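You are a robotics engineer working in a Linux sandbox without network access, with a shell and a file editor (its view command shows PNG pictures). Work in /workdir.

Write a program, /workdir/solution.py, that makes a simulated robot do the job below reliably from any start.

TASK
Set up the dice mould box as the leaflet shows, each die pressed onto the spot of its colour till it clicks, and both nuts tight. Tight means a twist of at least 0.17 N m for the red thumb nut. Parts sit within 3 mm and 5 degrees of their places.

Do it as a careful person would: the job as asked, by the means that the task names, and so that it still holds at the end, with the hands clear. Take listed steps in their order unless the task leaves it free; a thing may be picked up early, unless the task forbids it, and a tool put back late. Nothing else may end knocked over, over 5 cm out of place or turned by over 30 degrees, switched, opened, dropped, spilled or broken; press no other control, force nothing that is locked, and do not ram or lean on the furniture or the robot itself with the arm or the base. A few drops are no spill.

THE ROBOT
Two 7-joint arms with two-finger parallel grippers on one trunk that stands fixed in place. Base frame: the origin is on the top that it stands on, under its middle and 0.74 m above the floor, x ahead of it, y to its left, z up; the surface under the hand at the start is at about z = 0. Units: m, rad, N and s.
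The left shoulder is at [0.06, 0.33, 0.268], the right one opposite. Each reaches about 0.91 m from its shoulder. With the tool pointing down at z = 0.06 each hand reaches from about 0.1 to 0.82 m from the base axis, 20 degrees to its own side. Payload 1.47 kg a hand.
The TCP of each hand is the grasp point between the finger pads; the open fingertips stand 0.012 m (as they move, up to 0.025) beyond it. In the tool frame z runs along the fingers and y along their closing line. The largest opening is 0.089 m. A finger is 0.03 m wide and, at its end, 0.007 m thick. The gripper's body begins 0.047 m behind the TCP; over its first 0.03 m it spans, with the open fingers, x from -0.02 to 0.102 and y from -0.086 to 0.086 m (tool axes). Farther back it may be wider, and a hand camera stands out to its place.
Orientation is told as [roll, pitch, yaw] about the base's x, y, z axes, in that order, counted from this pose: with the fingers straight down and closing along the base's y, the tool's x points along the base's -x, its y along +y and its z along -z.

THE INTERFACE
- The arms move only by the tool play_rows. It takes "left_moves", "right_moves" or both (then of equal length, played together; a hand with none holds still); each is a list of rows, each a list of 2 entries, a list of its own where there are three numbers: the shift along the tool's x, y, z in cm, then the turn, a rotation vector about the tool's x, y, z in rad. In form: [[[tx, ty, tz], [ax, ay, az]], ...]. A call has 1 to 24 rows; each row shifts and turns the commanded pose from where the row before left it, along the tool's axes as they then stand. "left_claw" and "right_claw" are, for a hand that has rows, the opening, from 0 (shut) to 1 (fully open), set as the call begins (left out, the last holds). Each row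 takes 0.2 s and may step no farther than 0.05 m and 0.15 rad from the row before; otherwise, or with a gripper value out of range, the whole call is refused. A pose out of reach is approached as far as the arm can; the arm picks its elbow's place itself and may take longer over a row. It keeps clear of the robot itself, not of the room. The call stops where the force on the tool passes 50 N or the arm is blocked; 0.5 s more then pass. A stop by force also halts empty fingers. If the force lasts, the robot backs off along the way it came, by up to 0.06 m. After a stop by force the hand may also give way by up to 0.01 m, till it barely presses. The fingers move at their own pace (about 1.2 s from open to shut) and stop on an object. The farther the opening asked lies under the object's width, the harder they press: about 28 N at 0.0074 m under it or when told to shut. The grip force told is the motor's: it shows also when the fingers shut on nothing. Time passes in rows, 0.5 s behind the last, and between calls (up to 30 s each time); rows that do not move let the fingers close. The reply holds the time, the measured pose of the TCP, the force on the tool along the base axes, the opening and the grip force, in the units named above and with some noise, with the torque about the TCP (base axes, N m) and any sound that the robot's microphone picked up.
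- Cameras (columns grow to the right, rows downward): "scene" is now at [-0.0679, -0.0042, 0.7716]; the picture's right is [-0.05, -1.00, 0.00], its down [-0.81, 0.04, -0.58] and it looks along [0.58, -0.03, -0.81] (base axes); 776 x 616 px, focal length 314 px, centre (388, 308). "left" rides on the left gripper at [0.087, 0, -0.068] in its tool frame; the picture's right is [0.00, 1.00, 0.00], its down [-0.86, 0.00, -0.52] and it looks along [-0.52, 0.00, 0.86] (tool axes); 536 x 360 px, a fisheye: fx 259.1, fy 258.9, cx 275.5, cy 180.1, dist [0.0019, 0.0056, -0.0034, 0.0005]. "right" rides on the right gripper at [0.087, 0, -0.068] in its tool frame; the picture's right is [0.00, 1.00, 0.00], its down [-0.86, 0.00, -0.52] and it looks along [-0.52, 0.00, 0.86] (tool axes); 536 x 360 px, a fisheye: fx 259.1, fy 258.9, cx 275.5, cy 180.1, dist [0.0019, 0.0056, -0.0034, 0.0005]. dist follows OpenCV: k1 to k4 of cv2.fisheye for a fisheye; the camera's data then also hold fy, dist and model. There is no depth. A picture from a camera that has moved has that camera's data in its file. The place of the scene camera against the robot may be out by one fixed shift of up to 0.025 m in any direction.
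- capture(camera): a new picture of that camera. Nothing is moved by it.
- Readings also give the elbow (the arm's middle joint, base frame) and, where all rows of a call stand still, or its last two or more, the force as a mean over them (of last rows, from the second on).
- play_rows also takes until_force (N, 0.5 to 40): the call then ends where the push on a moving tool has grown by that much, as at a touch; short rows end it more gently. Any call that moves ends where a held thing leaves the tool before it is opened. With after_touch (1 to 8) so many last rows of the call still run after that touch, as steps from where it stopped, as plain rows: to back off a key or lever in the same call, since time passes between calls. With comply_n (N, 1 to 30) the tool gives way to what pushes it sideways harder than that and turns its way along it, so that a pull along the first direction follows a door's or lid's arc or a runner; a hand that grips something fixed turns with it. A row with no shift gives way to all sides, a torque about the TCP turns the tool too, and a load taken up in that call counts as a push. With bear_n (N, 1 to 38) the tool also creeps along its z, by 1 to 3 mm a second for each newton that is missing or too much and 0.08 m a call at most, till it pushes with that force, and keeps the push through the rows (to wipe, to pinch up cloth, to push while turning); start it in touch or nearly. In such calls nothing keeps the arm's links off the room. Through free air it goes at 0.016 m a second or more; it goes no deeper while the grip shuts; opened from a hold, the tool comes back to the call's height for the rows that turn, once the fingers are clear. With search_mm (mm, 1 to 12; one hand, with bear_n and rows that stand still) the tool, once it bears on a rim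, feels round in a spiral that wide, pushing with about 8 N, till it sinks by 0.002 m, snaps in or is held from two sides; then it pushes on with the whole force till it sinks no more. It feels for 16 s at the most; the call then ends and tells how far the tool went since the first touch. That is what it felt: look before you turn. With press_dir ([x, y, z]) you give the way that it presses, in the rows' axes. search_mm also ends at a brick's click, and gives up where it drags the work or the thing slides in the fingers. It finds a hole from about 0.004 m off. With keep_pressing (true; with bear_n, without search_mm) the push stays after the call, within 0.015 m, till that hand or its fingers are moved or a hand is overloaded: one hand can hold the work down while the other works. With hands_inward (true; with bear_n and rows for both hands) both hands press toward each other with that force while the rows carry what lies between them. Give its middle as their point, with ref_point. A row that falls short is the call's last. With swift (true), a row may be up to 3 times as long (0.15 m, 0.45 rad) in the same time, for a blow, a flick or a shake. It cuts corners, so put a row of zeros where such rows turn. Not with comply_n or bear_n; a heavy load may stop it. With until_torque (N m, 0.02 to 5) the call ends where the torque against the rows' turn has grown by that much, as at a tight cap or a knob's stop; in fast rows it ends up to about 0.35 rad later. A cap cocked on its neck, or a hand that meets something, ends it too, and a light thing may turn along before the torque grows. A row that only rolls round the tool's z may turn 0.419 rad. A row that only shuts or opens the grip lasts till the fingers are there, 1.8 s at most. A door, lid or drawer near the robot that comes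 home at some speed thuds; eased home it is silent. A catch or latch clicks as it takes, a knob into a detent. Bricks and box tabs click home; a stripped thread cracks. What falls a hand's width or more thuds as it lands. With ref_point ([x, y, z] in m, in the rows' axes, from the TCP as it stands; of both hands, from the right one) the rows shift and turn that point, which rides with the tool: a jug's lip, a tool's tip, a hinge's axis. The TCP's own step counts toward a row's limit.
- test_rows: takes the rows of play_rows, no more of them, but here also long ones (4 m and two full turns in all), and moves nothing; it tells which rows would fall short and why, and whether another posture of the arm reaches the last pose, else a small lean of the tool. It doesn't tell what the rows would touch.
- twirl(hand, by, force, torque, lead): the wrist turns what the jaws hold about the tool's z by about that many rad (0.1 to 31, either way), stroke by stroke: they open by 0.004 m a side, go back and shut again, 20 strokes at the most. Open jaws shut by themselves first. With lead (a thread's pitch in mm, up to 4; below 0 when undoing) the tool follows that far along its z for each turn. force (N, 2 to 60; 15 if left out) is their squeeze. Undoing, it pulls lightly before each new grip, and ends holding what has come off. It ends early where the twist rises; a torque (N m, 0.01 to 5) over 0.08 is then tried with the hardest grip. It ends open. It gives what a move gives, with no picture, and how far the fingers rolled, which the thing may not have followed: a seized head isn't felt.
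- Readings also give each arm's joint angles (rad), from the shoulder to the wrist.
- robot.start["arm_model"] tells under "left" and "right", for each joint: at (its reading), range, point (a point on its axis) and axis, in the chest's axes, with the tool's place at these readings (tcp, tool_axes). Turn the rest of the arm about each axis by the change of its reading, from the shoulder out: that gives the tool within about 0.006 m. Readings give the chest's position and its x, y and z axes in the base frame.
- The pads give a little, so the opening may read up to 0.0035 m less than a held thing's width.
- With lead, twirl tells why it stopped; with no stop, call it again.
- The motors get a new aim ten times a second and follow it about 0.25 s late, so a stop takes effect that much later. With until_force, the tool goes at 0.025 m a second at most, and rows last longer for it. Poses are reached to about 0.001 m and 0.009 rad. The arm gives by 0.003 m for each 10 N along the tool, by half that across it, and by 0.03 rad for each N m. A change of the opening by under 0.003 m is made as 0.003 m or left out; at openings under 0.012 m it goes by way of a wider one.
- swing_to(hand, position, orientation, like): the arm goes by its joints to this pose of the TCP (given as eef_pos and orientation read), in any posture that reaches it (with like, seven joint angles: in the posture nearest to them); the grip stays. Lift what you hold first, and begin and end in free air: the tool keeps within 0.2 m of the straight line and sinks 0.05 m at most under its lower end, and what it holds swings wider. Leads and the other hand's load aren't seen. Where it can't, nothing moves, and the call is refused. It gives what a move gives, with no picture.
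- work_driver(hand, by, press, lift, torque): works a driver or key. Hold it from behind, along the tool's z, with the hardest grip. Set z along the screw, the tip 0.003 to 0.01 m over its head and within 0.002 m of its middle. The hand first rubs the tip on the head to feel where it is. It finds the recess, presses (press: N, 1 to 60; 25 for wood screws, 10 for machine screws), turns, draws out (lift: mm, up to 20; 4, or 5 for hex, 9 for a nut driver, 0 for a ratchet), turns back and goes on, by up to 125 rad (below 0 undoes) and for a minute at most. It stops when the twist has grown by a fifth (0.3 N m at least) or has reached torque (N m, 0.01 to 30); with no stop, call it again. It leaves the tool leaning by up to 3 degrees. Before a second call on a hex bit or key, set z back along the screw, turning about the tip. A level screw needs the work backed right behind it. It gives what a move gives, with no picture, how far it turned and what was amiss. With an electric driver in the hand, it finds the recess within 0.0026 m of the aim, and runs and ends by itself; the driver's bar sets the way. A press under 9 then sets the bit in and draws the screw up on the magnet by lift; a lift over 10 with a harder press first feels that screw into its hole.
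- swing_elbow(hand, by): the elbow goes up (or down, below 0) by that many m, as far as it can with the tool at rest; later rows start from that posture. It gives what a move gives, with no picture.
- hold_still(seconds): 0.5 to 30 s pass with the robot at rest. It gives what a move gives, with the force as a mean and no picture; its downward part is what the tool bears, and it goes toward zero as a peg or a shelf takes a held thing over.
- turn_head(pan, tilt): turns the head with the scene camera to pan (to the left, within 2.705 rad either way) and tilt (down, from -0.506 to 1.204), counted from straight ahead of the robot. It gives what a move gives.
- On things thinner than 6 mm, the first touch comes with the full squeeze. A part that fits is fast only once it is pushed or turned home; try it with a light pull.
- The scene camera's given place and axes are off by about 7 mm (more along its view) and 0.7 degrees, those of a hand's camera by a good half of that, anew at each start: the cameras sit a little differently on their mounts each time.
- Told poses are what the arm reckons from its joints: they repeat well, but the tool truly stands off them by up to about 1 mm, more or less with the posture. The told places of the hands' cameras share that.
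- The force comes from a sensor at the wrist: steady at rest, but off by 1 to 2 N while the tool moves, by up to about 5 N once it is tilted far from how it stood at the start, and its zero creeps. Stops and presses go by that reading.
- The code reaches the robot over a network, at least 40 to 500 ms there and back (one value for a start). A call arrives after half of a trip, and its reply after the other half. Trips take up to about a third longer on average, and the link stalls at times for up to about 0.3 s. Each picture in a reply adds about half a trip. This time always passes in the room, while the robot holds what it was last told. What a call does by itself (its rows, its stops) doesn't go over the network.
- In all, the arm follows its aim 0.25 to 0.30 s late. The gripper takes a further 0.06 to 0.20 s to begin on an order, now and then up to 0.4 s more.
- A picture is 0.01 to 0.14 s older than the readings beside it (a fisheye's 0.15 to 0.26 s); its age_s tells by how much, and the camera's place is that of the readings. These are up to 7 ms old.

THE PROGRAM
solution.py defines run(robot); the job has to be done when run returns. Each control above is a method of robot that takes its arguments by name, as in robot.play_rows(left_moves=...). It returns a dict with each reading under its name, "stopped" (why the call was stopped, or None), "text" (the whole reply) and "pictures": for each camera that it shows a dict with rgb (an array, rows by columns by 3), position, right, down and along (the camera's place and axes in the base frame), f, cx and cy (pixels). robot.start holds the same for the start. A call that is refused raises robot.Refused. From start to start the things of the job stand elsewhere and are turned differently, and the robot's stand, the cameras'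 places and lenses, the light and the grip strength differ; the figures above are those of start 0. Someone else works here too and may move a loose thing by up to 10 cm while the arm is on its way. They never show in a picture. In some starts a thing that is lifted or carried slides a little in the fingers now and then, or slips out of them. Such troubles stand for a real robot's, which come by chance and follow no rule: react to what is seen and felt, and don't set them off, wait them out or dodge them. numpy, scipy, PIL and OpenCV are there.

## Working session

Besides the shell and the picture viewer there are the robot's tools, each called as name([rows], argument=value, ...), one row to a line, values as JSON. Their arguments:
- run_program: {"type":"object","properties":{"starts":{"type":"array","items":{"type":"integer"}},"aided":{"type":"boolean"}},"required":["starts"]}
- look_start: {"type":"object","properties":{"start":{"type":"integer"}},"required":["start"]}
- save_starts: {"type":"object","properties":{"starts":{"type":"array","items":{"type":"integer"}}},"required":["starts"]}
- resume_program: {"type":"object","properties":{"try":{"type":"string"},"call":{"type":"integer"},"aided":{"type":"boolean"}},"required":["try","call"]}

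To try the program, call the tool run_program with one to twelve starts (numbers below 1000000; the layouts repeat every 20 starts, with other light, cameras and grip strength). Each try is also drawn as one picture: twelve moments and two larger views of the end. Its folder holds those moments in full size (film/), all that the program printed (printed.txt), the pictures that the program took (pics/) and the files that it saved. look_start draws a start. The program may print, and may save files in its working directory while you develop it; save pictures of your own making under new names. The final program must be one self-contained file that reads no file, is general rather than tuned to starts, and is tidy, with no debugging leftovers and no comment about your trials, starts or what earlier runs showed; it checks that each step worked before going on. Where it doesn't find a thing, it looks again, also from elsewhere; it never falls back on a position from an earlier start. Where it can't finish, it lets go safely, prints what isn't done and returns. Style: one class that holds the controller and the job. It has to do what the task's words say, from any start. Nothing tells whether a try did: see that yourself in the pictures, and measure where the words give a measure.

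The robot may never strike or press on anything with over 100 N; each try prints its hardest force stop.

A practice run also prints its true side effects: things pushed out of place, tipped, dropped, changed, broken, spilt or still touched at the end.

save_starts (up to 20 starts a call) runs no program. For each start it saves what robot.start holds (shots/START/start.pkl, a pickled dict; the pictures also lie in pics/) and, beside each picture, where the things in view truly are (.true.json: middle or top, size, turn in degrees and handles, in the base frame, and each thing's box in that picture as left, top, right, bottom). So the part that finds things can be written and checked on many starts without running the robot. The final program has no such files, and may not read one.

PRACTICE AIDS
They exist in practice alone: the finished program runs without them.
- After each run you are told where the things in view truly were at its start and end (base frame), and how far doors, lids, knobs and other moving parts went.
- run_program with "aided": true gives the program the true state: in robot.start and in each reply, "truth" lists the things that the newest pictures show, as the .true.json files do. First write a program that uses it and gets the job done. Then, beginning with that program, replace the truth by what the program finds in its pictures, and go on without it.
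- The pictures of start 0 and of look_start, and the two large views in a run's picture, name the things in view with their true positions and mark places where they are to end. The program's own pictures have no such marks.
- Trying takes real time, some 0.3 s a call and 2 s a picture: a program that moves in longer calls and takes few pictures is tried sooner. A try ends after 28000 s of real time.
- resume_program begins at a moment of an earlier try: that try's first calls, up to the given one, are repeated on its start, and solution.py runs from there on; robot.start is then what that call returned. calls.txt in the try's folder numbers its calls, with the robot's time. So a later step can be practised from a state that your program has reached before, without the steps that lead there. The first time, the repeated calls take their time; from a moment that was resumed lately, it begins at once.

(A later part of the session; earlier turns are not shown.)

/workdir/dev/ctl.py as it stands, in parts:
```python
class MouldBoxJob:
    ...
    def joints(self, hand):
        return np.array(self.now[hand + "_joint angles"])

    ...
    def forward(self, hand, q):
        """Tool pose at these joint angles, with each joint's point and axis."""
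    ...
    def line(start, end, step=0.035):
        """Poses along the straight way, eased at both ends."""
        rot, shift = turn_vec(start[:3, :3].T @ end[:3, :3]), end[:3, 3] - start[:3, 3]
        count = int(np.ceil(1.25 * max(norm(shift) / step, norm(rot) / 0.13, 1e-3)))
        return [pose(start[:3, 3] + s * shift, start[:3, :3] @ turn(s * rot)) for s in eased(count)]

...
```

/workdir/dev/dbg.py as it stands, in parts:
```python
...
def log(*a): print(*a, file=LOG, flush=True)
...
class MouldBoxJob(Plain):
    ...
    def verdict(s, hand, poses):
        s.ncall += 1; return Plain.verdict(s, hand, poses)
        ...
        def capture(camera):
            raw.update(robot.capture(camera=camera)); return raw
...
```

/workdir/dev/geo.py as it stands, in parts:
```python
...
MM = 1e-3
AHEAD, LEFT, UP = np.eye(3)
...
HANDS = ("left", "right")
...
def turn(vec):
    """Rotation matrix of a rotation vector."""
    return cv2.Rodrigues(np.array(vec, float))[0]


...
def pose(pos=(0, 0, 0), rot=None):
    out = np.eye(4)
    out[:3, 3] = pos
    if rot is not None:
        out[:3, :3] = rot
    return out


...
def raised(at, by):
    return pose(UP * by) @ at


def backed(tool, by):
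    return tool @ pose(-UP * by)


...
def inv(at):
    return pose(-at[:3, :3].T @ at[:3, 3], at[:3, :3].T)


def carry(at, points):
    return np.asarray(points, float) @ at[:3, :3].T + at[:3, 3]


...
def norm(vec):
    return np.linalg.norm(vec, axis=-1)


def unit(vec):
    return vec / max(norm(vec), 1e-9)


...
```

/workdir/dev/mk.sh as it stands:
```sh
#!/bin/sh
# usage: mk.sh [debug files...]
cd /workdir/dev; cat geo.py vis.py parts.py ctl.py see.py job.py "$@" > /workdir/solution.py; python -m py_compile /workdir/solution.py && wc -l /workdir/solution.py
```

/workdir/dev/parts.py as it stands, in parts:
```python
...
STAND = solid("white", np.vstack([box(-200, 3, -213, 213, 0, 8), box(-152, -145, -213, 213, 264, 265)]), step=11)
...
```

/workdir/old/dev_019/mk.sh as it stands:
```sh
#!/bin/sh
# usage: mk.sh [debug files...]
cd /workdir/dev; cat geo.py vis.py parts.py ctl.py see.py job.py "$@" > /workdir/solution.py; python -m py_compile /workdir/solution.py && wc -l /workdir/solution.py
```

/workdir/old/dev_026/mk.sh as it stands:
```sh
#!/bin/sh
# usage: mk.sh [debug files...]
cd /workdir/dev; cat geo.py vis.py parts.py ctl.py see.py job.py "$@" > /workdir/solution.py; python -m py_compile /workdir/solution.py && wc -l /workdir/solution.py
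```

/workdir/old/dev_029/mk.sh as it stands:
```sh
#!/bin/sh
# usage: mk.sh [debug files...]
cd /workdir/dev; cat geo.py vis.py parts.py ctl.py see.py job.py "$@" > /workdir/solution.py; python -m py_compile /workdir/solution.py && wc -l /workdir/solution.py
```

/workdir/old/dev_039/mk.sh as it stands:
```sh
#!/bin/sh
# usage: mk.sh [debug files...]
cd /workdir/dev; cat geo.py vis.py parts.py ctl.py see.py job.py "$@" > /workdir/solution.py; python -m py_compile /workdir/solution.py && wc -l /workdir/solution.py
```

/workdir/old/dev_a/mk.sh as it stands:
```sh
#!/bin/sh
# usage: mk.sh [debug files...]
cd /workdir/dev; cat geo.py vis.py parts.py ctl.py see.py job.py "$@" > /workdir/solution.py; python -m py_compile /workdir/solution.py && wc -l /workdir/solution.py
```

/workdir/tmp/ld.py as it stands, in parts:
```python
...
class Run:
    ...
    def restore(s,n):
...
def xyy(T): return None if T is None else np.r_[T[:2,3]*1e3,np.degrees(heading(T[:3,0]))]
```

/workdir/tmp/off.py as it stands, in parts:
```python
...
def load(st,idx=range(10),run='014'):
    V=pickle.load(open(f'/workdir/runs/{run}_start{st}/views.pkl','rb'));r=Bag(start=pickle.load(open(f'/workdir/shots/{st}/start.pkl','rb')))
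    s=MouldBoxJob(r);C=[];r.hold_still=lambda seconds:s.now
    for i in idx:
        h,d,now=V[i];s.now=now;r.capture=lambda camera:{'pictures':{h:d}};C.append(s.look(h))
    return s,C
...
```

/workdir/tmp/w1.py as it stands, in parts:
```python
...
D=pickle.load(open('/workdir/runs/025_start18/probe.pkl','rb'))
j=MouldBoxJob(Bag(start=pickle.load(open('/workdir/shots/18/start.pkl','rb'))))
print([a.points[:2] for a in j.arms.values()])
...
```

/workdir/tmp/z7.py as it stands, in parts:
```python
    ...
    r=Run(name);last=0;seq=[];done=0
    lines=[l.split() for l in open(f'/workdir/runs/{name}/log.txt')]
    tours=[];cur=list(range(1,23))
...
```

```bash
cd /workdir && cat dev/geo.py; grep -n "STAND\|MAST\|ELBOW_ROOM\|PARK" dev/parts.py dev/see.py
```

```text
"""Sets up the dice mould box: seven dice, four posts, four walls, the clamp frame and two nuts.

Everything is found with the hand cameras, which are first calibrated on the base's coloured spots.
Parts that lie on their side are stood up by passing them from one hand to the other.
"""
import itertools
import re
from types import SimpleNamespace as Bag

import cv2
import numpy as np
from scipy.spatial import ConvexHull, KDTree
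from scipy.spatial.transform import Rotation

MM = 1e-3
AHEAD, LEFT, UP = np.eye(3)
DOWN = np.diag([-1.0, 1.0, -1.0])
HANDS = ("left", "right")
OTHER = {"left": "right", "right": "left"}
SIDE = {"left": 1, "right": -1}
FULL_OPEN = 0.089
WRIST = 0.247
ELBOW_ROOM = 0.62
CAMERA = np.array([0.087, 0, -0.068])
MAST = np.array([-0.025, 0, 0])
JOINT_GIVE, TOOL_GIVE = 1.05e-3, 0.16e-3
AWKWARD = 13
SPARE_ROUNDS = 40


# ---------------------------------------------------------------------- geometry

def turn(vec):
    """Rotation matrix of a rotation vector."""
    return cv2.Rodrigues(np.array(vec, float))[0]


def turn_vec(rot):
    return Rotation.from_matrix(rot).as_rotvec()


def pose(pos=(0, 0, 0), rot=None):
    out = np.eye(4)
    out[:3, 3] = pos
    if rot is not None:
        out[:3, :3] = rot
    return out


def flat_pose(x, y, yaw, z=0.0):
    return pose((x, y, z), turn(UP * yaw))


def tool_down(pos, yaw):
    return pose(pos, turn(UP * yaw) @ DOWN)


def raised(at, by):
    return pose(UP * by) @ at


def backed(tool, by):
    return tool @ pose(-UP * by)


def turned_about(point, rot):
    return pose(point - rot @ point, rot)


def inv(at):
    return pose(-at[:3, :3].T @ at[:3, 3], at[:3, :3].T)


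def carry(at, points):
    return np.asarray(points, float) @ at[:3, :3].T + at[:3, 3]


def apart(a, b):
    """Distance and angle between two poses."""
    return norm(a[:3, 3] - b[:3, 3]), norm(turn_vec(a[:3, :3].T @ b[:3, :3]))


def wrap(angle):
    return (angle + np.pi) % (2 * np.pi) - np.pi


def heading(vec):
    return np.arctan2(vec[1], vec[0])


def norm(vec):
    return np.linalg.norm(vec, axis=-1)


def unit(vec):
    return vec / max(norm(vec), 1e-9)


def eased(count):
    share = np.arange(1, count + 1) / count
    return 0.5 * share + 0.5 * share ** 2 * (3 - 2 * share)


def ring(radius, z, count=24, phase=0.0):
    a = phase + 2 * np.pi * np.arange(count) / count
    return np.c_[radius * np.cos(a), radius * np.sin(a), np.full(count, z)]


def grid(xs, ys, zs):
    return np.array(list(itertools.product(xs, ys, zs)), float)


def box(x0, x1, y0, y1, z0, z1):
    return grid((x0, x1), (y0, y1), (z0, z1))


def box_gap(boxes, points):
    """Least distance from some boxes to some points, up to 0.04 m; below zero inside a box."""
    low, high = boxes[:, 0::2], boxes[:, 1::2]
    points = points[((points > low.min(0) - 0.04) & (points < high.max(0) + 0.04)).all(1)][:, None]
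    out = np.maximum(low - points, points - high)
    return (norm(out.clip(0)) + out.max(-1).clip(None, 0)).min(initial=0.04)


dev/parts.py:158:STAND = solid("white", np.vstack([box(-200, 3, -213, 213, 0, 8), box(-152, -145, -213, 213, 264, 265)]), step=11)
dev/parts.py:172:PARK = (0.32, 40, 0.34)
dev/see.py:68:        for x, y, _ in [MAST] + [arm.points[0] for arm in self.arms.values()]:
```

```bash
cd /workdir && cat > dev/probe2.py <<'EOF'

def run(robot):
    np.set_printoptions(precision=3, suppress=True, linewidth=200)
    s = robot.start
    print(s["stopped"])
    for h in HANDS:
        print(h, s[h + "_eef_pos"], s[h + "_orientation"], s[h + "_joint angles"], s[h + "_elbow"])
    robot.turn_head(pan=1.0, tilt=0.9)
    robot.capture(camera="scene")
EOF
sh dev/mk.sh probe2.py
```

```text
1930 /workdir/solution.py
```

resume_program(try="042_start118", call=630)

```text
start 118: the program ran to its end; ended at 833 s after 2 calls; force stops 0; side effects: mb die100 is still touched; dice mould leaflet is still touched; picture: runs/046_start118/film.png
truly, at the start (base frame, m): mould base middle [0.479, 0.205, 0.044], turned 157.0 degrees; grooved post middle [0.331, -0.017, 0.029], turned 85.0 degrees; grooved post middle [0.806, 0.388, 0.029], turned -164.0 degrees; grooved post middle [0.757, 0.396, 0.029], turned -40.0 degrees; grooved post middle [0.582, 0.602, 0.029], turned 45.0 degrees; long acrylic wall middle [0.602, 0.449, 0.03], turned 38.0 degrees; long acrylic wall middle [0.637, 0.405, 0.03], turned 38.0 degrees; short acrylic wall middle [0.708, 0.533, 0.03], turned 38.0 degrees; short acrylic wall middle [0.743, 0.489, 0.03], turned 38.0 degrees; clamp frame middle [0.231, 0.076, 0.005], turned 34.0 degrees; red four-sided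 die middle [0.149, -0.117, 0.006], turned -109.0 degrees; orange six-sided die middle [0.39, 0.376, 0.01], turned -96.0 degrees; yellow eight-sided die middle [0.292, -0.09, 0.009], turned 91.0 degrees; green ten-sided die middle [0.104, 0.233, 0.01], turned -145.0 degrees; pink percentile die middle [0.041, 0.166, 0.01], turned 110.0 degrees; blue twelve-sided die middle [0.132, -0.229, 0.01], turned 102.0 degrees
truly, at the end (base frame, m): mould base middle [0.478, 0.204, 0.044], turned 158.0 degrees; grooved post middle [0.331, -0.017, 0.029], turned 85.0 degrees; grooved post middle [0.806, 0.388, 0.029], turned -164.0 degrees; grooved post middle [0.757, 0.396, 0.029], turned -40.0 degrees; grooved post middle [0.582, 0.602, 0.029], turned 45.0 degrees; long acrylic wall middle [0.602, 0.449, 0.03], turned 38.0 degrees; long acrylic wall middle [0.637, 0.405, 0.03], turned 38.0 degrees; short acrylic wall middle [0.708, 0.533, 0.03], turned 38.0 degrees; short acrylic wall middle [0.743, 0.489, 0.03], turned 38.0 degrees; clamp frame middle [0.231, 0.076, 0.005], turned 34.0 degrees; red four-sided die middle [0.516, 0.17, 0.03], turned -71.0 degrees; orange six-sided die middle [0.486, 0.181, 0.035], turned 5.0 degrees; yellow eight-sided die middle [0.456, 0.193, 0.033], turned 94.0 degrees; green ten-sided die middle [0.427, 0.205, 0.033], turned -150.0 degrees; pink percentile die middle [0.24, -0.1, 0.075], turned 70.0 degrees; blue twelve-sided die middle [0.484, 0.218, 0.033], turned 103.0 degrees
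stopped in row 2 (left hand): the arm was blocked (upper arm on something outside); the commanded pose is now the measured one
left [0.2533, -0.0393, 0.105] [0.515, 0.677, 1.92] [-0.864, 1.234, 1.37, 2.641, -1.166, 0.396, 0.023] [0.2809, 0.51, 0.355]
right [0.2461, -0.1162, 0.0913] [-0.384, -0.752, 2.48] [0.225, -0.274, 0.106, 2.902, 1.133, 0.983, 0.246] [0.0301, -0.3308, 0.564]
```

```bash
cd /workdir && cat > dev/probe2.py <<'EOF'

def run(robot):
    np.set_printoptions(precision=3, suppress=True, linewidth=200)
    def show(s, h): print(s["time_s"], s["stopped"], h, s[h + "_eef_pos"], s[h + "_orientation"], s[h + "_joint angles"], s[h + "_elbow"], "|", s["text"][:160].replace("\n", " "))
    for by in (0.05, 0.1, 0.3, 0.1):
        try: show(robot.swing_elbow(hand="left", by=by), "left")
        except robot.Refused as e: print("refused", e)
    for by in (0.1,):
        try: show(robot.swing_elbow(hand="right", by=by), "right")
        except robot.Refused as e: print("refused", e)
EOF
sh dev/mk.sh probe2.py; cat tmp/ld.py
```

```text
1931 /workdir/solution.py
import pickle,json,time,sys,glob,copy
exec("".join(open('/workdir/dev/'+f).read() for f in ("geo.py","vis.py","parts.py","ctl.py","see.py","job.py")))
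np.set_printoptions(precision=1,suppress=True,linewidth=190)
class Run:
    def __init__(s,name):
        s.name=name; s.V={}
        for f in sorted(glob.glob(f'/workdir/runs/{name}/views*.pkl')):
            with open(f,'rb') as fh:
                while True:
                    try: v=pickle.load(fh)
                    except EOFError: break
                    s.V[v[0]]=v
        st=int(name.split('start')[1].split('_')[0])%20
        s.robot=Bag(start=pickle.load(open(f'/workdir/shots/{st}/start.pkl','rb')))
        s.job=MouldBoxJob(s.robot)
    def restore(s,n):
        _,h,d,now,state,truth=s.V[n]; j=s.job; state=copy.deepcopy(state)
        j.now=now; j.arms=state['arms']; j.steps=state['steps']; j.seats=[x for st in j.steps for x in st]
        [vars(x).setdefault('misses',0) for x in j.seats]; [vars(a).setdefault('retreat',None) for a in j.arms.values()]
        [setattr(a,'gain',a.gain/255) for a in j.arms.values() if a.gain is not None and a.gain[0]>.5]
        j.base,j.leaflet,j.rack=state['base'],state['leaflet'],state['rack']
        j.loose=state['loose']
        for t in j.loose: t.views=[]; t.rests=PARTS[t.kind].rests[t.ri] if t.ri is not None and t.ri<len(PARTS[t.kind].rests) else PARTS[t.kind].rests[0]
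        s.truth=truth; return j
    def arm(s,n):
        _,h,d,now,state,truth=s.V[n]; j=s.job; j.now=now
        d=dict(d); d['rgb']=cv2.imdecode(d['rgb'],1)
        j.robot=Bag(hold_still=lambda seconds:now,capture=lambda camera:{**now,'pictures':{h:d}}); return h
    def cam(s,n):
        c=s.job.look(s.arm(n)); c.n=n; return c
    def true(s,n,name):
        return [t for t in s.V[n][5] or () if all(w in t['name'] for w in name.split())]
    def pics(s,word):
        """picture numbers that precede log lines with a word"""
        out=[];last=0
        for l in open(f'/workdir/runs/{s.name}/log.txt'):
            w=l.split()
            if len(w)>3 and w[2]=='pic': last=int(w[3])
            elif len(w)>2 and w[2]==word: out.append((last,l.strip()))
        return out
def over(cam,things,k=1,crop=None):
    im=(cv2.resize((cam.rgb*(cam.gain if cam.rgb.dtype==np.uint8 else 1))**.8*(.6+.4*cam.clear[...,None]),None,fx=k,fy=k,interpolation=cv2.INTER_CUBIC).clip(0,1)*255).astype('uint8')
    for sh,T in things:
        P=carry(T,sh.points);a,b,t=outline(cam,P,sh)
        for p in ((project(cam,P[a]+t*(P[b]-P[a]))+.5)*k-.5)[::2 if k==1 else 1]:
            i,j=int(round(p[1])),int(round(p[0]))
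            if 0<=i<im.shape[0] and 0<=j<im.shape[1]: im[i,j]=(255,0,255)
    if crop is not None:
        c=project(cam,crop[0]);r=crop[1];x,y=int(np.clip(c[0],r,536-r)),int(np.clip(c[1],r,360-r))
        im=im[(y-r)*k:(y+r)*k,(x-r)*k:(x+r)*k]
    return np.ascontiguousarray(im)
def label(im,t):
    cv2.putText(im,t,(3,12),0,0.42,(0,0,0),3);cv2.putText(im,t,(3,12),0,0.42,(255,255,255),1);return im
def sheet(L,cols,f='/workdir/tmp/a.png'):
    h=max(i.shape[0] for i in L);w=max(i.shape[1] for i in L)
    L=[np.pad(i,((0,h-i.shape[0]),(0,w-i.shape[1]),(0,0))) for i in L];L+=[L[0]*0]*(-len(L)%cols)
    cv2.imwrite(f,np.vstack([np.hstack(L[i:i+cols]) for i in range(0,len(L),cols)])[...,::-1])
def xyy(T): return None if T is None else np.r_[T[:2,3]*1e3,np.degrees(heading(T[:3,0]))]
```

resume_program(try="042_start118", call=630)

```text
start 118: the program ran to its end; ended at 838 s after 5 calls; force stops 0; side effects: mb die100 is still touched; picture: runs/047_start118/film.png
truly, at the start (base frame, m): mould base middle [0.479, 0.205, 0.044], turned 157.0 degrees; grooved post middle [0.331, -0.017, 0.029], turned 85.0 degrees; grooved post middle [0.806, 0.388, 0.029], turned -164.0 degrees; grooved post middle [0.757, 0.396, 0.029], turned -40.0 degrees; grooved post middle [0.582, 0.602, 0.029], turned 45.0 degrees; long acrylic wall middle [0.602, 0.449, 0.03], turned 38.0 degrees; long acrylic wall middle [0.637, 0.405, 0.03], turned 38.0 degrees; short acrylic wall middle [0.708, 0.533, 0.03], turned 38.0 degrees; short acrylic wall middle [0.743, 0.489, 0.03], turned 38.0 degrees; clamp frame middle [0.231, 0.076, 0.005], turned 34.0 degrees; red four-sided die middle [0.149, -0.117, 0.006], turned -109.0 degrees; orange six-sided die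 middle [0.39, 0.376, 0.01], turned -96.0 degrees; yellow eight-sided die middle [0.292, -0.09, 0.009], turned 91.0 degrees; green ten-sided die middle [0.104, 0.233, 0.01], turned -145.0 degrees; pink percentile die middle [0.041, 0.166, 0.01], turned 110.0 degrees; blue twelve-sided die middle [0.132, -0.229, 0.01], turned 102.0 degrees
truly, at the end (base frame, m): mould base middle [0.478, 0.204, 0.044], turned 158.0 degrees; grooved post middle [0.331, -0.017, 0.029], turned 85.0 degrees; grooved post middle [0.806, 0.388, 0.029], turned -164.0 degrees; grooved post middle [0.757, 0.396, 0.029], turned -40.0 degrees; grooved post middle [0.582, 0.602, 0.029], turned 45.0 degrees; long acrylic wall middle [0.602, 0.449, 0.03], turned 38.0 degrees; long acrylic wall middle [0.637, 0.405, 0.03], turned 38.0 degrees; short acrylic wall middle [0.708, 0.533, 0.03], turned 38.0 degrees; short acrylic wall middle [0.743, 0.489, 0.03], turned 38.0 degrees; clamp frame middle [0.231, 0.076, 0.005], turned 34.0 degrees; red four-sided die middle [0.516, 0.17, 0.03], turned -71.0 degrees; orange six-sided die middle [0.486, 0.181, 0.035], turned 5.0 degrees; yellow eight-sided die middle [0.456, 0.193, 0.033], turned 94.0 degrees; green ten-sided die middle [0.427, 0.205, 0.033], turned -150.0 degrees; pink percentile die middle [0.24, -0.1, 0.075], turned 70.0 degrees; blue twelve-sided die middle [0.484, 0.218, 0.033], turned 103.0 degrees
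831.9 None left [0.2529, -0.0395, 0.105] [0.518, 0.677, 1.923] [-0.834, 1.04, 1.368, 2.684, -0.871, 0.234, -0.18] [0.2711, 0.486, 0.4069] | time_s: 831.9 left_eef_pos: [0.2529, -0.0395, 0.105] left_orientation: [0.518, 0.677, 1.923] left_wrist_force: [-0.2, -0.2, -0.5] left_ft_torque: [-0.02, 0.0, 0
834.2 None left [0.2534, -0.0394, 0.1051] [0.517, 0.679, 1.923] [-0.798, 0.639, 1.634, 2.704, 0.723, 0.19, -1.36] [0.2181, 0.416, 0.505] | time_s: 834.2 left_eef_pos: [0.2534, -0.0394, 0.1051] left_orientation: [0.517, 0.679, 1.923] left_wrist_force: [-0.1, -0.3, -0.5] left_ft_torque: [0.0, 0.0, 0.
835.8 None left [0.2536, -0.0393, 0.1048] [0.517, 0.677, 1.923] [-1.145, 0.059, 1.977, 2.613, 1.408, 0.684, -1.794] [0.1028, 0.307, 0.562] | time_s: 835.8 left_eef_pos: [0.2536, -0.0393, 0.1048] left_orientation: [0.517, 0.677, 1.923] left_wrist_force: [-0.1, -0.3, -0.7] left_ft_torque: [-0.02, 0.02,
836.8 None left [0.2535, -0.0393, 0.105] [0.518, 0.677, 1.923] [-1.141, 0.061, 1.974, 2.613, 1.408, 0.684, -1.794] [0.1028, 0.307, 0.562] | time_s: 836.8 left_eef_pos: [0.2535, -0.0393, 0.105] left_orientation: [0.518, 0.677, 1.923] left_wrist_force: [-0.2, -0.1, -0.5] left_ft_torque: [-0.02, 0.0, 0
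837.8 None right [0.2461, -0.1163, 0.0913] [-0.384, -0.751, 2.48] [0.225, -0.274, 0.105, 2.902, 1.133, 0.983, 0.246] [0.0301, -0.3308, 0.564] | time_s: 837.8 left_eef_pos: [0.2535, -0.0393, 0.1049] left_orientation: [0.517, 0.677, 1.923] left_wrist_force: [-0.1, -0.2, -0.6] left_ft_torque: [-0.02, 0.02,
```

```bash
cd /workdir && ls -d runs/03[89]_* runs/044_* runs/03[4-7]_* | tr '\n' ' '; cat > tmp/g1.py <<'EOF'
exec(open('/workdir/tmp/ld.py').read())
import os
np.set_printoptions(precision=2)
for d in sorted(glob.glob('/workdir/runs/03[0-9]_*')+glob.glob('/workdir/runs/044_*')):
    if not glob.glob(d+'/views*.pkl'): continue
    r=Run(os.path.basename(d)); G=[]
    for n in sorted(r.V):
        _,h,_,now,state,_=r.V[n]; j=r.job; j.now=now; j.arms=state['arms']; L=state['leaflet']
        if L is None: continue
        for hand in HANDS:
            tool,p,ax=j.forward(hand,j.joints(hand))
            limb=np.vstack([np.linspace(p[1],p[3],8)[3:],np.linspace(p[3],p[5],8)])
            l=carry(inv(L),limb)/MM
            gap=(np.c_[l,np.ones(len(l))]@STAND.faces[0].T).max(1).min()*MM
            a=unit(p[5]-p[1]); c=p[1]+a*((p[3]-p[1])@a); rad=norm(p[3]-c); top=c+rad*unit(UP-a*a[2])
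            G.append((gap,top[2]-p[3][2],n,hand=='left',norm(p[3]-now[hand+'_elbow']),norm(top-p[3])))
    if not G: continue
    G=np.array(G); k=G[:,0].argmin()
    print(os.path.basename(d),len(G),'min gap',G[k,:4],'sag pct',np.percentile(G[:,1],[50,90,99,100]),'off',np.percentile(G[:,5],[50,90,99,100]),'n<.15',(G[:,0]<.15).sum())
EOF
OMP_NUM_THREADS=1 timeout 500 python tmp/g1.py
```

```text
runs/034_start80 runs/035_start80 runs/036_start80 runs/037_start80 runs/038_start89 runs/038_start90 runs/038_start92 runs/038_start93 runs/038_start94 runs/038_start95 runs/039_start100 runs/039_start101 runs/039_start102 runs/039_start96 runs/039_start97 runs/039_start98 runs/044_start118 runs/044_start138 030_start81 156 min gap [ 0.08  0.   39.    0.  ] sag pct [0.   0.   0.03 0.05] off [0.01 0.03 0.14 0.25] n<.15 67
030_start83 200 min gap [ 0.08  0.03 50.    0.  ] sag pct [0.   0.   0.02 0.03] off [0.02 0.05 0.13 0.18] n<.15 168
030_start85 1036 min gap [  0.06   0.   458.     1.  ] sag pct [0.   0.01 0.02 0.14] off [0.02 0.06 0.13 0.32] n<.15 627
030_start87 218 min gap [ 0.07  0.   77.    1.  ] sag pct [0.   0.   0.02 0.02] off [0.02 0.05 0.13 0.13] n<.15 186
030_start91 178 min gap [ 0.06  0.   31.    1.  ] sag pct [0.   0.   0.02 0.03] off [0.01 0.04 0.1  0.15] n<.15 152
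030_start99 184 min gap [ 0.06  0.   13.    1.  ] sag pct [0.   0.   0.03 0.06] off [0.01 0.05 0.16 0.18] n<.15 104
031_start80 612 min gap [ 0.08  0.   67.    1.  ] sag pct [0.   0.01 0.02 0.02] off [0.03 0.06 0.13 0.19] n<.15 382
031_start82 156 min gap [ 0.09  0.   39.    0.  ] sag pct [0.   0.01 0.01 0.03] off [0.01 0.06 0.1  0.16] n<.15 71
031_start84 150 min gap [ 0.08  0.   60.    0.  ] sag pct [0.   0.01 0.03 0.04] off [0.01 0.05 0.13 0.25] n<.15 52
031_start85 198 min gap [ 0.07  0.   75.    1.  ] sag pct [0.   0.   0.02 0.02] off [0.01 0.05 0.13 0.13] n<.15 140
031_start86 178 min gap [ 0.1  0.  39.   1. ] sag pct [0.   0.01 0.02 0.03] off [0.01 0.05 0.13 0.14] n<.15 46
031_start88 174 min gap [ 0.09  0.   58.    0.  ] sag pct [0.   0.01 0.06 0.06] off [0.02 0.06 0.16 0.2 ] n<.15 52
034_start80 200 min gap [0.13 0.   2.   1.  ] sag pct [0.   0.01 0.02 0.02] off [0.04 0.07 0.13 0.13] n<.15 117
035_start80 174 min gap [ 0.13  0.   14.    1.  ] sag pct [0.   0.01 0.02 0.02] off [0.03 0.07 0.13 0.13] n<.15 102
036_start80 208 min gap [ 0.12  0.   89.    1.  ] sag pct [0.   0.01 0.02 0.02] off [0.03 0.07 0.13 0.13] n<.15 125
037_start80 88 min gap [ 0.08  0.   43.    0.  ] sag pct [0.   0.   0.02 0.02] off [0.03 0.06 0.13 0.13] n<.15 55
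038_start89 150 min gap [ 0.07  0.01 73.    1.  ] sag pct [0.   0.   0.01 0.02] off [0.01 0.05 0.07 0.14] n<.15 149
038_start90 156 min gap [ 0.07  0.   59.    1.  ] sag pct [0.   0.   0.06 0.07] off [0.01 0.04 0.18 0.2 ] n<.15 76
038_start92 154 min gap [ 0.07  0.   45.    1.  ] sag pct [0.   0.   0.01 0.01] off [0.02 0.05 0.07 0.07] n<.15 91
038_start93 170 min gap [ 0.08  0.   55.    0.  ] sag pct [0.   0.   0.05 0.06] off [0.01 0.05 0.17 0.18] n<.15 105
038_start94 172 min gap [ 0.08  0.   47.    1.  ] sag pct [0.   0.   0.06 0.06] off [0.01 0.05 0.16 0.24] n<.15 94
038_start95 176 min gap [ 0.09  0.01 31.    1.  ] sag pct [0.   0.   0.01 0.02] off [0.01 0.04 0.08 0.12] n<.15 62
039_start100 196 min gap [ 0.08  0.01 77.    1.  ] sag pct [0.   0.01 0.02 0.03] off [0.02 0.06 0.13 0.19] n<.15 138
039_start101 216 min gap [ 0.08  0.   60.    0.  ] sag pct [0.   0.   0.02 0.04] off [0.02 0.06 0.13 0.24] n<.15 66
039_start102 156 min gap [ 0.09  0.   39.    0.  ] sag pct [0.   0.   0.01 0.03] off [0.01 0.05 0.09 0.16] n<.15 71
039_start96 176 min gap [ 0.07  0.   67.    1.  ] sag pct [0.   0.   0.05 0.06] off [0.01 0.06 0.17 0.22] n<.15 122
039_start97 156 min gap [ 0.09  0.   83.    1.  ] sag pct [0.   0.   0.05 0.08] off [0.01 0.05 0.16 0.22] n<.15 71
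039_start98 182 min gap [ 0.11  0.   69.    1.  ] sag pct [0.   0.   0.02 0.05] off [0.01 0.03 0.13 0.19] n<.15 91
044_start118 172 min gap [ 0.11  0.   61.    1.  ] sag pct [0.   0.   0.04 0.05] off [0.01 0.04 0.14 0.19] n<.15 86
044_start138 114 min gap [ 0.11  0.01 38.    1.  ] sag pct [0.   0.   0.09 0.1 ] off [0.01 0.05 0.23 0.24] n<.15 57
```

```bash
cd /workdir && cat > tmp/g2.py <<'EOF'
exec(open('/workdir/tmp/ld.py').read())
import os
np.set_printoptions(precision=2)
seen=set()
for d in sorted(glob.glob('/workdir/runs/03[0-9]_*'))[::-1]:
    k=int(d.split('start')[1])%20
    if k in seen or not glob.glob(d+'/views*.pkl'): continue
    seen.add(k)
    r=Run(os.path.basename(d)); j=r.restore(max(r.V))
    if j.leaflet is None: print(k,None); continue
    C=carry(j.leaflet,STAND.cloud)
    print(k,[round(norm(C-j.arms[h].points[1]).min(),2) for h in HANDS], xyy(j.leaflet))
p=j.forward('left',j.joints('left'))[1]; print(p, norm(p[3]-p[1]), j.now['left_elbow'])
EOF
OMP_NUM_THREADS=1 timeout 500 python tmp/g2.py; cat tmp/mock.py | head -120; cat tmp/mk2.sh
```

```text
18 [np.float64(0.08), np.float64(0.7)] [336.   468.94 -41.39]
17 [np.float64(0.16), np.float64(0.17)] [303.12  12.36 -11.98]
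16 [np.float64(0.16), np.float64(0.13)] [288.5  -14.11   6.55]
2 [np.float64(0.24), np.float64(0.11)] [323.92 -98.39  -2.46]
1 [np.float64(0.19), np.float64(0.13)] [301.21 -42.31   9.09]
0 [np.float64(0.13), np.float64(0.16)] [299.63  18.99  -2.37]
15 [np.float64(0.11), np.float64(0.21)] [307.88  64.1   -2.75]
14 [np.float64(0.13), np.float64(0.18)] [308.23  35.78  -4.42]
13 [np.float64(0.16), np.float64(0.15)] [313.85 -11.52  -1.43]
12 [np.float64(0.17), np.float64(0.13)] [300.72 -28.99   3.66]
10 [np.float64(0.12), np.float64(0.18)] [284.08  29.54  -8.36]
9 [np.float64(0.13), np.float64(0.13)] [275.56   0.3    1.28]
8 [np.float64(0.2), np.float64(0.13)] [301.31 -44.95   9.09]
6 [np.float64(0.27), np.float64(0.13)] [ 335.73 -119.81    3.41]
5 [np.float64(0.13), np.float64(0.16)] [297.57  18.09  -4.43]
4 [np.float64(0.12), np.float64(0.18)] [288.89  30.34  -7.42]
19 [np.float64(0.13), np.float64(0.17)] [298.67  26.45  -4.5 ]
11 [np.float64(0.16), np.float64(0.13)] [297.99 -17.19   3.23]
7 [np.float64(0.15), np.float64(0.13)] [287.16  -7.99   2.74]
3 [np.float64(0.14), np.float64(0.13)] [280.68  -2.66   4.14]
[[ 0.06  0.33  0.27]
 [ 0.06  0.33  0.27]
 [-0.03  0.2   0.52]
 [ 0.01  0.23  0.54]
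 [ 0.25  0.48  0.59]
 [ 0.25  0.48  0.59]
 [ 0.3   0.54  0.49]] 0.2976637606400954 [0.0059, 0.2319, 0.544]
import sys,os,pickle
exec(open('/workdir/tmp/off.py').read())
exec(''.join(open(f'/workdir/dev/{f}.py').read() for f in ('ctl','see','job')))
RGB=dict(red=(.75,.1,.1),orange=(.9,.4,.08),yellow=(.9,.75,.1),green=(.15,.6,.2),teal=(.1,.6,.62),blue=(.12,.3,.8),purple=(.45,.2,.7),pink=(.9,.5,.7),white=(.82,.82,.82),black=(.08,.08,.08),glass=(.4,.58,.63))
TILES=solid('white',*[box(a*119.4/4,(a+1)*119.4/4,b*64.4/2,(b+1)*64.4/2,.6,BASE_TOP-.2) for a in range(-4,4) for b in range(-2,2)],step=30)
class Mock:
    class Refused(Exception): pass
    def __init__(m,st,seed,drop):
        f=f'/workdir/tmp/world{st}.pkl'
        if not os.path.exists(f):
            s,C=load(st);s.find_leaflet(C);s.find_base(C);s.find_table(C);s.find_rack(C);s.take_stock(C)
            pickle.dump((s.leaflet,s.base,s.rack,[(t.kind,t.pose) for t in s.loose],s.free_table),open(f,'wb'))
        m.leaflet,m.base,m.rack,L,m.free=pickle.load(open(f,'rb'));m.things=[Bag(kind=k,pose=flat_pose(*p[:2,3],0) if k=='nut' else p,by={},snapped=False,turned=0) for k,p in L]
        [t.pose.__setitem__((2,3),t.pose[2,3]-carry(t.pose,PARTS[t.kind].shape.points)[:,2].min()+.005*('wall' in t.kind)) for t in m.things]
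        m.start=pickle.load(open(f'/workdir/shots/{st}/start.pkl','rb'));m.k=MouldBoxJob(m);m.rng=np.random.default_rng(seed);m.drop=drop
        m.cmd={h:m.k.tool(h) for h in HANDS};m.at=dict(m.cmd);m.w={h:.089 for h in HANDS};m.q={h:m.k.joints(h) for h in HANDS};m.t=0;m.F={h:0 for h in HANDS}
        m.lens=m.start['pictures']['left'];m.mount=inv(m.cmd['left'])@pose(m.lens['position'],np.array([m.lens[k] for k in('right','down','along')]).T)
        m.eye={h:pose(m.rng.normal(0,.002,3),turn(m.rng.normal(0,.004,3))) for h in HANDS}
    def reply(m,stop=None,**k):
        r=dict(time_s=m.t,stopped=stop,**k)
        for h in HANDS:
            q=m.k.posture(h,m.at[h]);m.q[h]=m.q[h] if q is None else q
            r.update({h+'_eef_pos':m.at[h][:3,3],h+'_orientation':Rotation.from_matrix(m.at[h][:3,:3]@DOWN).as_euler('xyz'),h+'_joint angles':m.q[h],h+'_grip_width':m.w[h],h+'_wrist_force':[0,0,m.F[h]]})
        return r
    def held(m,h): return next((t for t in m.things if h in t.by),None)
    def place(m,h):
        T=m.cmd[h];t=m.held(h);pen=0;heard={}
        if t:
            P=T@t.by[h];part=PARTS[t.kind];low=carry(P,part.shape.points)[:,2].min();l=carry(inv(m.base),carry(P,part.middle));floor=.005 if 'wall' in t.kind and norm(P[:2,3]-m.rack[:2,3])<.12 else 0
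            for s in m.k.seats:
                if s.kind==t.kind and norm(l[:2]-s.pose[:2,3])<.02: floor=s.pose[2,3]+(0 if norm(l[:2]-s.pose[:2,3])<.002 else part.entry)
            pen=max(floor-low,0) if len(t.by)==1 else 0
        else:
            for o in m.things:
                c=carry(inv(T),carry(o.pose,PARTS[o.kind].shape.cloud));tip=finger_tip(m.w[h])
                u=(abs(c[:,0])<.015)&(abs(c[:,1])>m.w[h]/2-1e-4)&(abs(c[:,1])<m.w[h]/2+.007)&(c[:,2]<tip)&(c[:,2]>tip-.03)
                if u.any() and tip-c[u,2].min()>pen: pen=tip-c[u,2].min();t=o
        m.F[h]=pen*3300;m.at[h]=raised(T,pen)
        if t and h in t.by: t.pose=m.at[h]@t.by[h]
        if t and t.kind in SPOTS and m.F[h]>m.snap and not t.snapped and abs(t.pose[2,3]-.0141)<.002: t.snapped=True;m.heard={'heard':'snap'}
    def claw(m,h,w):
        t=m.held(h)
        if t and w>m.w[h]:
            del t.by[h]
            if not t.by and t.kind=='nut' and abs(t.pose[2,2])<.95: t.pose=flat_pose(*t.pose[:2,3],0)
            if not t.by and 'wall' in t.kind and abs(t.pose[2,2])<.95: t.pose=flat_pose(*t.pose[:2,3],heading(t.pose[:3,0]))@PARTS[t.kind].rests[1][0].pose
        elif t: return
        elif w<m.w[h]:
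            for o in m.things:
                c=carry(inv(m.at[h]),carry(o.pose,PARTS[o.kind].shape.cloud));u=(abs(c[:,0])<.015)&(abs(c[:,1])<m.w[h]/2)&(c[:,2]<finger_tip(np.ptp(c[:,1]).clip(0,.05)))&(c[:,2]>-.017)
                if u.any() and np.ptp(c[u,1])>w:
                    H=inv(m.at[h])@o.pose;w=np.ptp(c[u,1])
                    if 'wall' in o.kind or o.kind in('post','frame'):
                        a=H[:3,abs(H[1,:3]).argmax()];a=a*np.sign(a[1]);H=turned_about(UP*.017,turn(np.cross(a,LEFT)))@H;c=carry(H,PARTS[o.kind].shape.cloud);w=np.ptp(c[u,1]);w=.004 if w<.005 else w
                    o.by[h]=pose([0,-(H[1,3] if w<.005 else (c[u,1].max()+c[u,1].min())/2),0])@H;o.n=m.rng.integers(8,20) if m.rng.random()<m.drop else 1e9;break
        m.w[h]=w
    def play_rows(m,until_force=None,bear_n=None,search_mm=None,**k):
        h='left' if 'left_moves' in k else 'right';m.heard={};m.t+=.7;F0=m.F[h];assert 1<=len(k[h+'_moves'])<=24
        if h+'_claw' in k: m.claw(h,k[h+'_claw']*.089);m.t+=.3
        for sh,ro in k[h+'_moves']:
            if norm(sh)>5 or norm(ro)>.15: raise m.Refused('step %.1f %.2f'%(norm(sh),norm(ro)))
            m.cmd[h]=m.cmd[h]@pose(np.array(sh)/100,turn(ro));m.place(h);m.t+=.2;t=m.held(h)
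            if t and len(t.by)==1 and norm(sh)>1:
                t.n-=1
                if t.n<0:
                    del t.by[h];m.w[h]=0;rs=PARTS[t.kind].rests;rs=rs[0 if t.kind in SPOTS or t.kind=='frame' else m.rng.integers(1,3) if t.kind=='nut' else 1]
                    p=np.argwhere(m.free>.07 if 'wall' in t.kind or t.kind=='frame' else m.free>.035);p=np.c_[MAP_X[p[:,0]],MAP_Y[p[:,1]]];p=p[(p[:,0]>.25)];p=p[norm(p-t.pose[:2,3]+m.rng.normal(0,.03,2)).argmin()]
                    t.pose=flat_pose(*p,m.rng.uniform(0,7))@rs[0].pose;return m.reply(f'stopped ({h} hand): the held thing left the tool')
            if until_force and m.F[h]-F0>until_force: m.cmd[h]=m.at[h];m.place(h);return m.reply('changed by as much as was asked',**m.heard)
            if m.F[h]>50: m.cmd[h]=m.at[h];m.place(h);return m.reply('force')
        return m.reply(**m.heard)
    def test_rows(m,**k): assert all(1<=len(v)<=24 for v in k.values()); return {'text':'every row is in reach'}
    def hold_still(m,seconds): m.t+=seconds; return m.reply()
    def swing_to(m,hand,position,orientation,like):
        m.cmd[hand]=pose(position,Rotation.from_euler('xyz',orientation).as_matrix()@DOWN);m.place(hand);m.t+=3;return m.reply()
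    def twirl(m,hand,by,force,torque,lead):
        t=min((t for t in m.things if t.kind=='nut'),key=lambda t:norm(t.pose[:3,3]-m.at[hand][:3,3]));a=min(by,37-t.turned);t.turned+=a;m.t+=4*a+3
        t.pose=raised(t.pose,-a/6283);m.cmd[hand]=raised(m.cmd[hand],-a/6283);m.w[hand]=.038;m.place(hand)
        return m.reply('rose to the torque asked for' if a<by else None,**{'fingers rolled':a})
    def capture(m,camera):
        L=m.lens;told=m.at[camera]@m.mount;cam=Bag(pose=told@m.eye[camera],dist=np.array(L['dist']),focal=2*np.array([L['f'],L['fy']]),centre=2*np.array([L['cx'],L['cy']])+.5)
        im=np.zeros((720,1072,3),np.float32)+np.float32([.62,.55,.41])
        def draw(sh,T,c=None):
            px=project(cam,carry(T,sh.cloud))
            for p in sh.patches:
                if (carry(inv(cam.pose)@T,sh.cloud[p])[:,2]>0).any(): cv2.fillConvexPoly(im,cv2.convexHull(np.round(px[p]*8).astype(np.int32)),RGB[c or sh.colour],shift=3)
        draw(LEAFLET,m.leaflet)
        for y in range(-170,170,60): draw(Bag(cloud=carry(SHEET,grid((22,62),(y,y+45),(0,)))*MM,patches=[np.arange(4)]),m.leaflet,'teal')
        draw(RACK,m.rack);draw(TILES,m.base)
        for s in SPOT_SHAPES.values(): draw(s,m.base)
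        for t in sorted(m.things,key=lambda t:-norm(carry(t.pose,PARTS[t.kind].middle)-cam.pose[:3,3])):
            inrack='wall' in t.kind and abs(t.pose[2,3]-.005)<.003 and t.pose[2,2]>.9
            draw(PARTS[t.kind].rests[0][0].look if inrack else PARTS[t.kind].shape,t.pose)
        im=cv2.resize(im,(536,360),interpolation=cv2.INTER_AREA)
        return {'pictures':{camera:{**L,'rgb':(im*255).astype('uint8'),'position':told[:3,3],'right':told[:3,0],'down':told[:3,1],'along':told[:3,2]}}}
st=int(sys.argv[1]);drop=float(sys.argv[2]) if len(sys.argv)>2 else 0;seed=int(sys.argv[3]) if len(sys.argv)>3 else 0
m=Mock(st,seed,drop);m.snap=12 if st%2 else 30
os.makedirs(f'/workdir/tmp/mock{st}',exist_ok=True);os.chdir(f'/workdir/tmp/mock{st}')
exec(open('/workdir/dev/dbg.py').read());SAVE=False;JOINT_GIVE=0;TOOL_GIVE=1/3300
print('== start',st);run(m)
# usage: mk2.sh drop starts...
d=$1; shift; export OMP_NUM_THREADS=1 OPENBLAS_NUM_THREADS=1
echo "$@" | tr ' ' '\n' | xargs -P2 -I{} sh -c "timeout 560 python /workdir/tmp/mock.py {} $d > /workdir/tmp/mo{}.txt 2>&1"
for s in "$@"; do uniq -c /workdir/tmp/mo$s.txt | tail -n 9 | cut -c1-160; done
```

```bash
cd /workdir && grep -n "travel\|self.swing\|self.park\|self.move\|self.lift" dev/see.py; grep -n "def tour" -A22 dev/see.py; grep -n "def look_from" -A8 dev/see.py; grep -n "def side_view" -A36 dev/see.py; cat tmp/ed.py
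```

```text
37:        self.travel(hand, view, opening)
224:            self.park(OTHER[hand])
228:            self.park(hand)
301:            self.park(hand)
396:        self.park(other)
220:    def tour(self, stations):
221-        """Pictures of the table from both hands."""
222-        cams = []
223-        for hand in HANDS:
224-            self.park(OTHER[hand])
225-            for view in (self.station(hand, *station) for station in stations):
226-                if self.posture(hand, view) is not None:
227-                    cams.append(self.look_from(hand, view))
228-            self.park(hand)
229-        return cams
230-
231-    def fit_base(self, cams, spread):
232-        """The base's pose by what shows of it; None if it is not seen where it was thought to be."""
233-        frame = next(seat for seat in self.seats if seat.kind == "frame")
234-        covers = self.seated(frame) + [(PARTS[arm.load.kind].shape, self.tool(hand) @ arm.load.hold)
235-                                       for hand, arm in self.arms.items() if arm.load]
236-        if frame.filled is None:
237-            marks, at = [PLATE, *SPOT_SHAPES.values()], np.eye(4)
238-        else:
239-            marks, at, covers = [PARTS["frame"].shape], frame.filled, [c for c in covers if c[0].colour == "red"]
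240-        found = fit([hiding(cam, covers) for cam in cams], marks, self.base @ at, spread, reaches=(9, 6, 3, 2))
241-        if found.visible < 20:
242-            return self.base
36:    def look_from(self, hand, view, opening=0.0):
37-        self.travel(hand, view, opening)
38-        return self.look(hand)
39-
40-    def find_leaflet(self, cams):
41-        """The leaflet is a leaning white sheet with teal pictures, with bare table before it."""
42-        sheet = carry(SHEET, grid((15, 60, 130, 200, 270), np.linspace(-195, 195, 9), (0,))) * MM
43-        pictures = carry(SHEET, grid((25, 40, 55), np.linspace(-170, 170, 18), (0,))) * MM
44-        beside = carry(SHEET, grid((15, 60), (-228, 228), (0,))) * MM
377:    def side_view(self, hand):
378-        """A picture of a hand's load over the base, taken from the side by the other hand, in a list; or none."""
379-        other, load, tool = OTHER[hand], self.arms[hand].load, self.tool(hand)
380-        middle, points = carry(tool @ load.hold, PARTS[load.kind].middle), self.obstacles()
381-        best = Bag(cost=9)
382-        for bearing, distance, yaw in itertools.product(np.arange(24) * np.pi / 12, (0.24, 0.3, 0.38),
383-                                                        (-0.9, -0.45, 0, 0.45, 0.9)):
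384-            ray = turn(UP * bearing) @ [0.82, 0, 0.57]
385-            rot = turn(UP * bearing) @ turn(LEFT * 0.45) @ turn(UP * (np.pi + yaw)) @ DOWN
386-            view = pose(middle + distance * ray - rot @ CAMERA, rot)
387-            facing = -ray @ tool[:3, 0] if load.kind == "nut" else abs(ray @ tool[:3, 1])
388-            cost = 8 * (0.82 - facing) + 8 * distance + 0.7 * abs(yaw)
389-            if cost < best.cost and self.posture(other, view) is not None:
390-                gap = self.arm_gap(other, self.posture(other, view))
391-                cost += self.strain(other, view, 0.06, points, 25 * MM) + 100 * max(0.2 - gap, 0)
392-                best = Bag(cost=cost, view=view) if cost < best.cost and gap > 0.16 else best
393-        if best.cost == 9:
394-            return []
395-        cam = self.look_from(other, best.view, 0.06)
396-        self.park(other)
397-        corners = np.vstack([box(*piece) for piece in gripper_boxes(self.width(hand))[:-1]])
398-        cam = hiding(cam, [(Bag(cloud=corners, patches=np.arange(len(corners)).reshape(-1, 8)), tool)])
399-        seen = self.fit_base([cam], (1.5, 1.5, 1.5, 0.003, 0.003, 0.003))
400-        return [cam if seen is None else Bag(**{**vars(cam), "pose": self.base @ inv(seen) @ cam.pose})]
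401-
402-    def refit_load(self, hand, cams):
403-        """Finds how a part sits in the fingers; tells whether that is sure. One picture cannot show how a
404-        small part slid."""
405-        load, tool = self.arms[hand].load, self.tool(hand)
406-        if self.width(hand) < 0.6 * load.width:
407-            self.arms[hand].load = None
408-            raise RuntimeError(f"the {load.kind} part has slipped out")
409-        across, tilt, pitch = (0.7, 0.04, 0.04) if load.kind in SPOTS else (0.2, 0.004, 0.01)
410-        cams, axes = [self.alone(cam, load.kind) for cam in cams], tool @ pose(UP * 0.017)
411-
412-        def fitted(x, z, pitch, reaches, drop=0.0):
413-            return fit(cams, [PARTS[load.kind].shape], raised(tool @ load.hold, -drop),
def sub(f,a,b):
    f='/workdir/dev/'+f+'.py';s=open(f).read(); assert s.count(a)==1,(f,s.count(a),a); open(f,'w').write(s.replace(a,b))
def cut(f,a,b,new):
    f='/workdir/dev/'+f+'.py';s=open(f).read(); assert s.count(a)==1,(f,s.count(a),a); i=s.index(a);j=len(s) if b is None else s.index(b,i+1); open(f,'w').write(s[:i]+new+s[j:])
```

```bash
cd /workdir && cat > tmp/g3.py <<'EOF'
exec(open('/workdir/tmp/ld.py').read())
import os,re
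np.set_printoptions(precision=2)
for name in sys.argv[1:]:
    j=MouldBoxJob(Bag(start=pickle.load(open(f'/workdir/shots/18/start.pkl','rb')))); last={}
    print(name)
    for l in open(f'/workdir/runs/{name}/log.txt'):
        m=re.search(r'\. \w+ ([lr]) .* q([-\d.,]+)$',l)
        if not m: continue
        hand='left' if m[1]=='l' else 'right'; q=np.r_[eval(m[2]),0]
        p=j.forward(hand,q)[1]; a=unit(p[5]-p[1]); c=p[1]+a*((p[3]-p[1])@a); rad=norm(p[3]-c); sag=(c+rad*unit(UP-a*a[2]))[2]-p[3][2]
        l='%.2f '%sag+re.sub(' +',' ',l.strip())[:130]
        if sag>0.06: print('   ',last.get(hand)); print(l)
        last[hand]=l
EOF
OMP_NUM_THREADS=1 python tmp/g3.py 044_start138 044_start118 | head -60; sed -n 560,604p runs/042_start118/calls.txt | awk '{print $1,$4}' | tr '\n' ';'
```

```text
044_start138
    0.00 108 135.9 . play_ r 16 _claw=0.59 [130.5 219.9 76.4] F [ 0.5 -0.2 0.3] w52.5 q1.2,0.5,0.1,1.9,0.4,0.7
0.07 113 142.8 . play_ r 22 [ 303.3 -536.8 339.9] F [ 0.9 0.8 -0.3] w52.5 q0.5,-0.9,-0.7,2.2,-0.5,1.7
    0.00 392 500.9 . play_ r 12 _claw=0.38 [ 153.6 -118.3 74.4] F [ 0.3 -0.2 -0.5] w33.6 q1.2,-0.6,-0.3,3.0,0.2,0.7
0.11 402 515.9 . play_ r 24 [ 240.6 -174.3 70.8] F [0.4 0.4 0.3] w18.1 q1.2,-0.9,-1.5,3.0,-0.3,0.7
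    0.11 402 515.9 . play_ r 24 [ 240.6 -174.3 70.8] F [0.4 0.4 0.3] w18.1 q1.2,-0.9,-1.5,3.0,-0.3,0.7
0.11 417 534.0 . play_ r 4 [ 255.6 -207.6 83.4] F [0.3 0.1 0.5] w29.6 q1.1,-0.9,-1.5,2.9,-0.3,0.9
044_start118
    0.01 219 323.4 . play_ r 6 [455.1 192.8 71.2] F [2. 2.7 0.3] w6.4 q1.2,0.8,-0.4,1.3,0.3,1.0
0.10 224 332.8 . play_ r 21 [ 307. -534.7 342. ] F [-0.2 0.1 -0.3] w17.9 q0.7,-1.0,-0.8,2.1,-0.7,1.8
    0.00 489 705.0 . play_ r 5 [481.7 218.4 73.9] F [1.1 0.4 2.3] w8.0 q1.0,1.0,-0.2,1.0,0.2,1.2
0.08 494 714.8 . play_ r 22 [ 305.5 -535.7 338.5] F [ 0. -0.1 -0.3] w17.9 q0.5,-0.9,-0.8,2.2,-0.6,1.7
560 play_rows;561 play_rows;562 swing_to;563 test_rows;564 play_rows;565 hold_still;566 capture;567 play_rows;568 play_rows;569 play_rows;570 play_rows;571 play_rows;572 play_rows;573 play_rows;574 play_rows;575 play_rows;576 play_rows;577 play_rows;578 play_rows;579 play_rows;580 play_rows;581 play_rows;582 play_rows;583 play_rows;584 play_rows;585 play_rows;586 play_rows;587 play_rows;588 play_rows;589 play_rows;590 test_rows;591 test_rows;592 play_rows;593 hold_still;594 capture;595 test_rows;596 play_rows;597 play_rows;598 play_rows;599 test_rows;600 play_rows;601 play_rows;602 play_rows;603 play_rows;604 test_rows;
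```

```bash
cd /workdir && cat > dev/probe2.py <<'EOF'

def run(robot):
    np.set_printoptions(precision=3, suppress=True, linewidth=200)
    j = MouldBoxJob(robot); h = "left"; a = j.arms[h].aim
    print(a, j.joints(h))
    out = open("probe.txt", "w")
    print("raise", j.verdict(h, j.line(a, raised(a, 0.15)))[:500])
    b = backed(a, 0.04)
    print("back", j.verdict(h, j.line(a, backed(a, 0.15)))[:500])
    for reach in (0.03, 0.06, 0.1):
        row = []
        for bearing in np.arange(8) * np.pi / 4:
            c = pose(turn(UP * bearing) @ [reach, 0, 0]) @ b
            t = j.verdict(h, j.line(a, b) + j.line(b, c) + j.line(c, raised(c, 0.15)))
            print(reach, bearing, t, file=out)
            row.append(int("fall short" not in t))
        print(reach, row)
EOF
sh dev/mk.sh probe2.py
```

```text
1938 /workdir/solution.py
```

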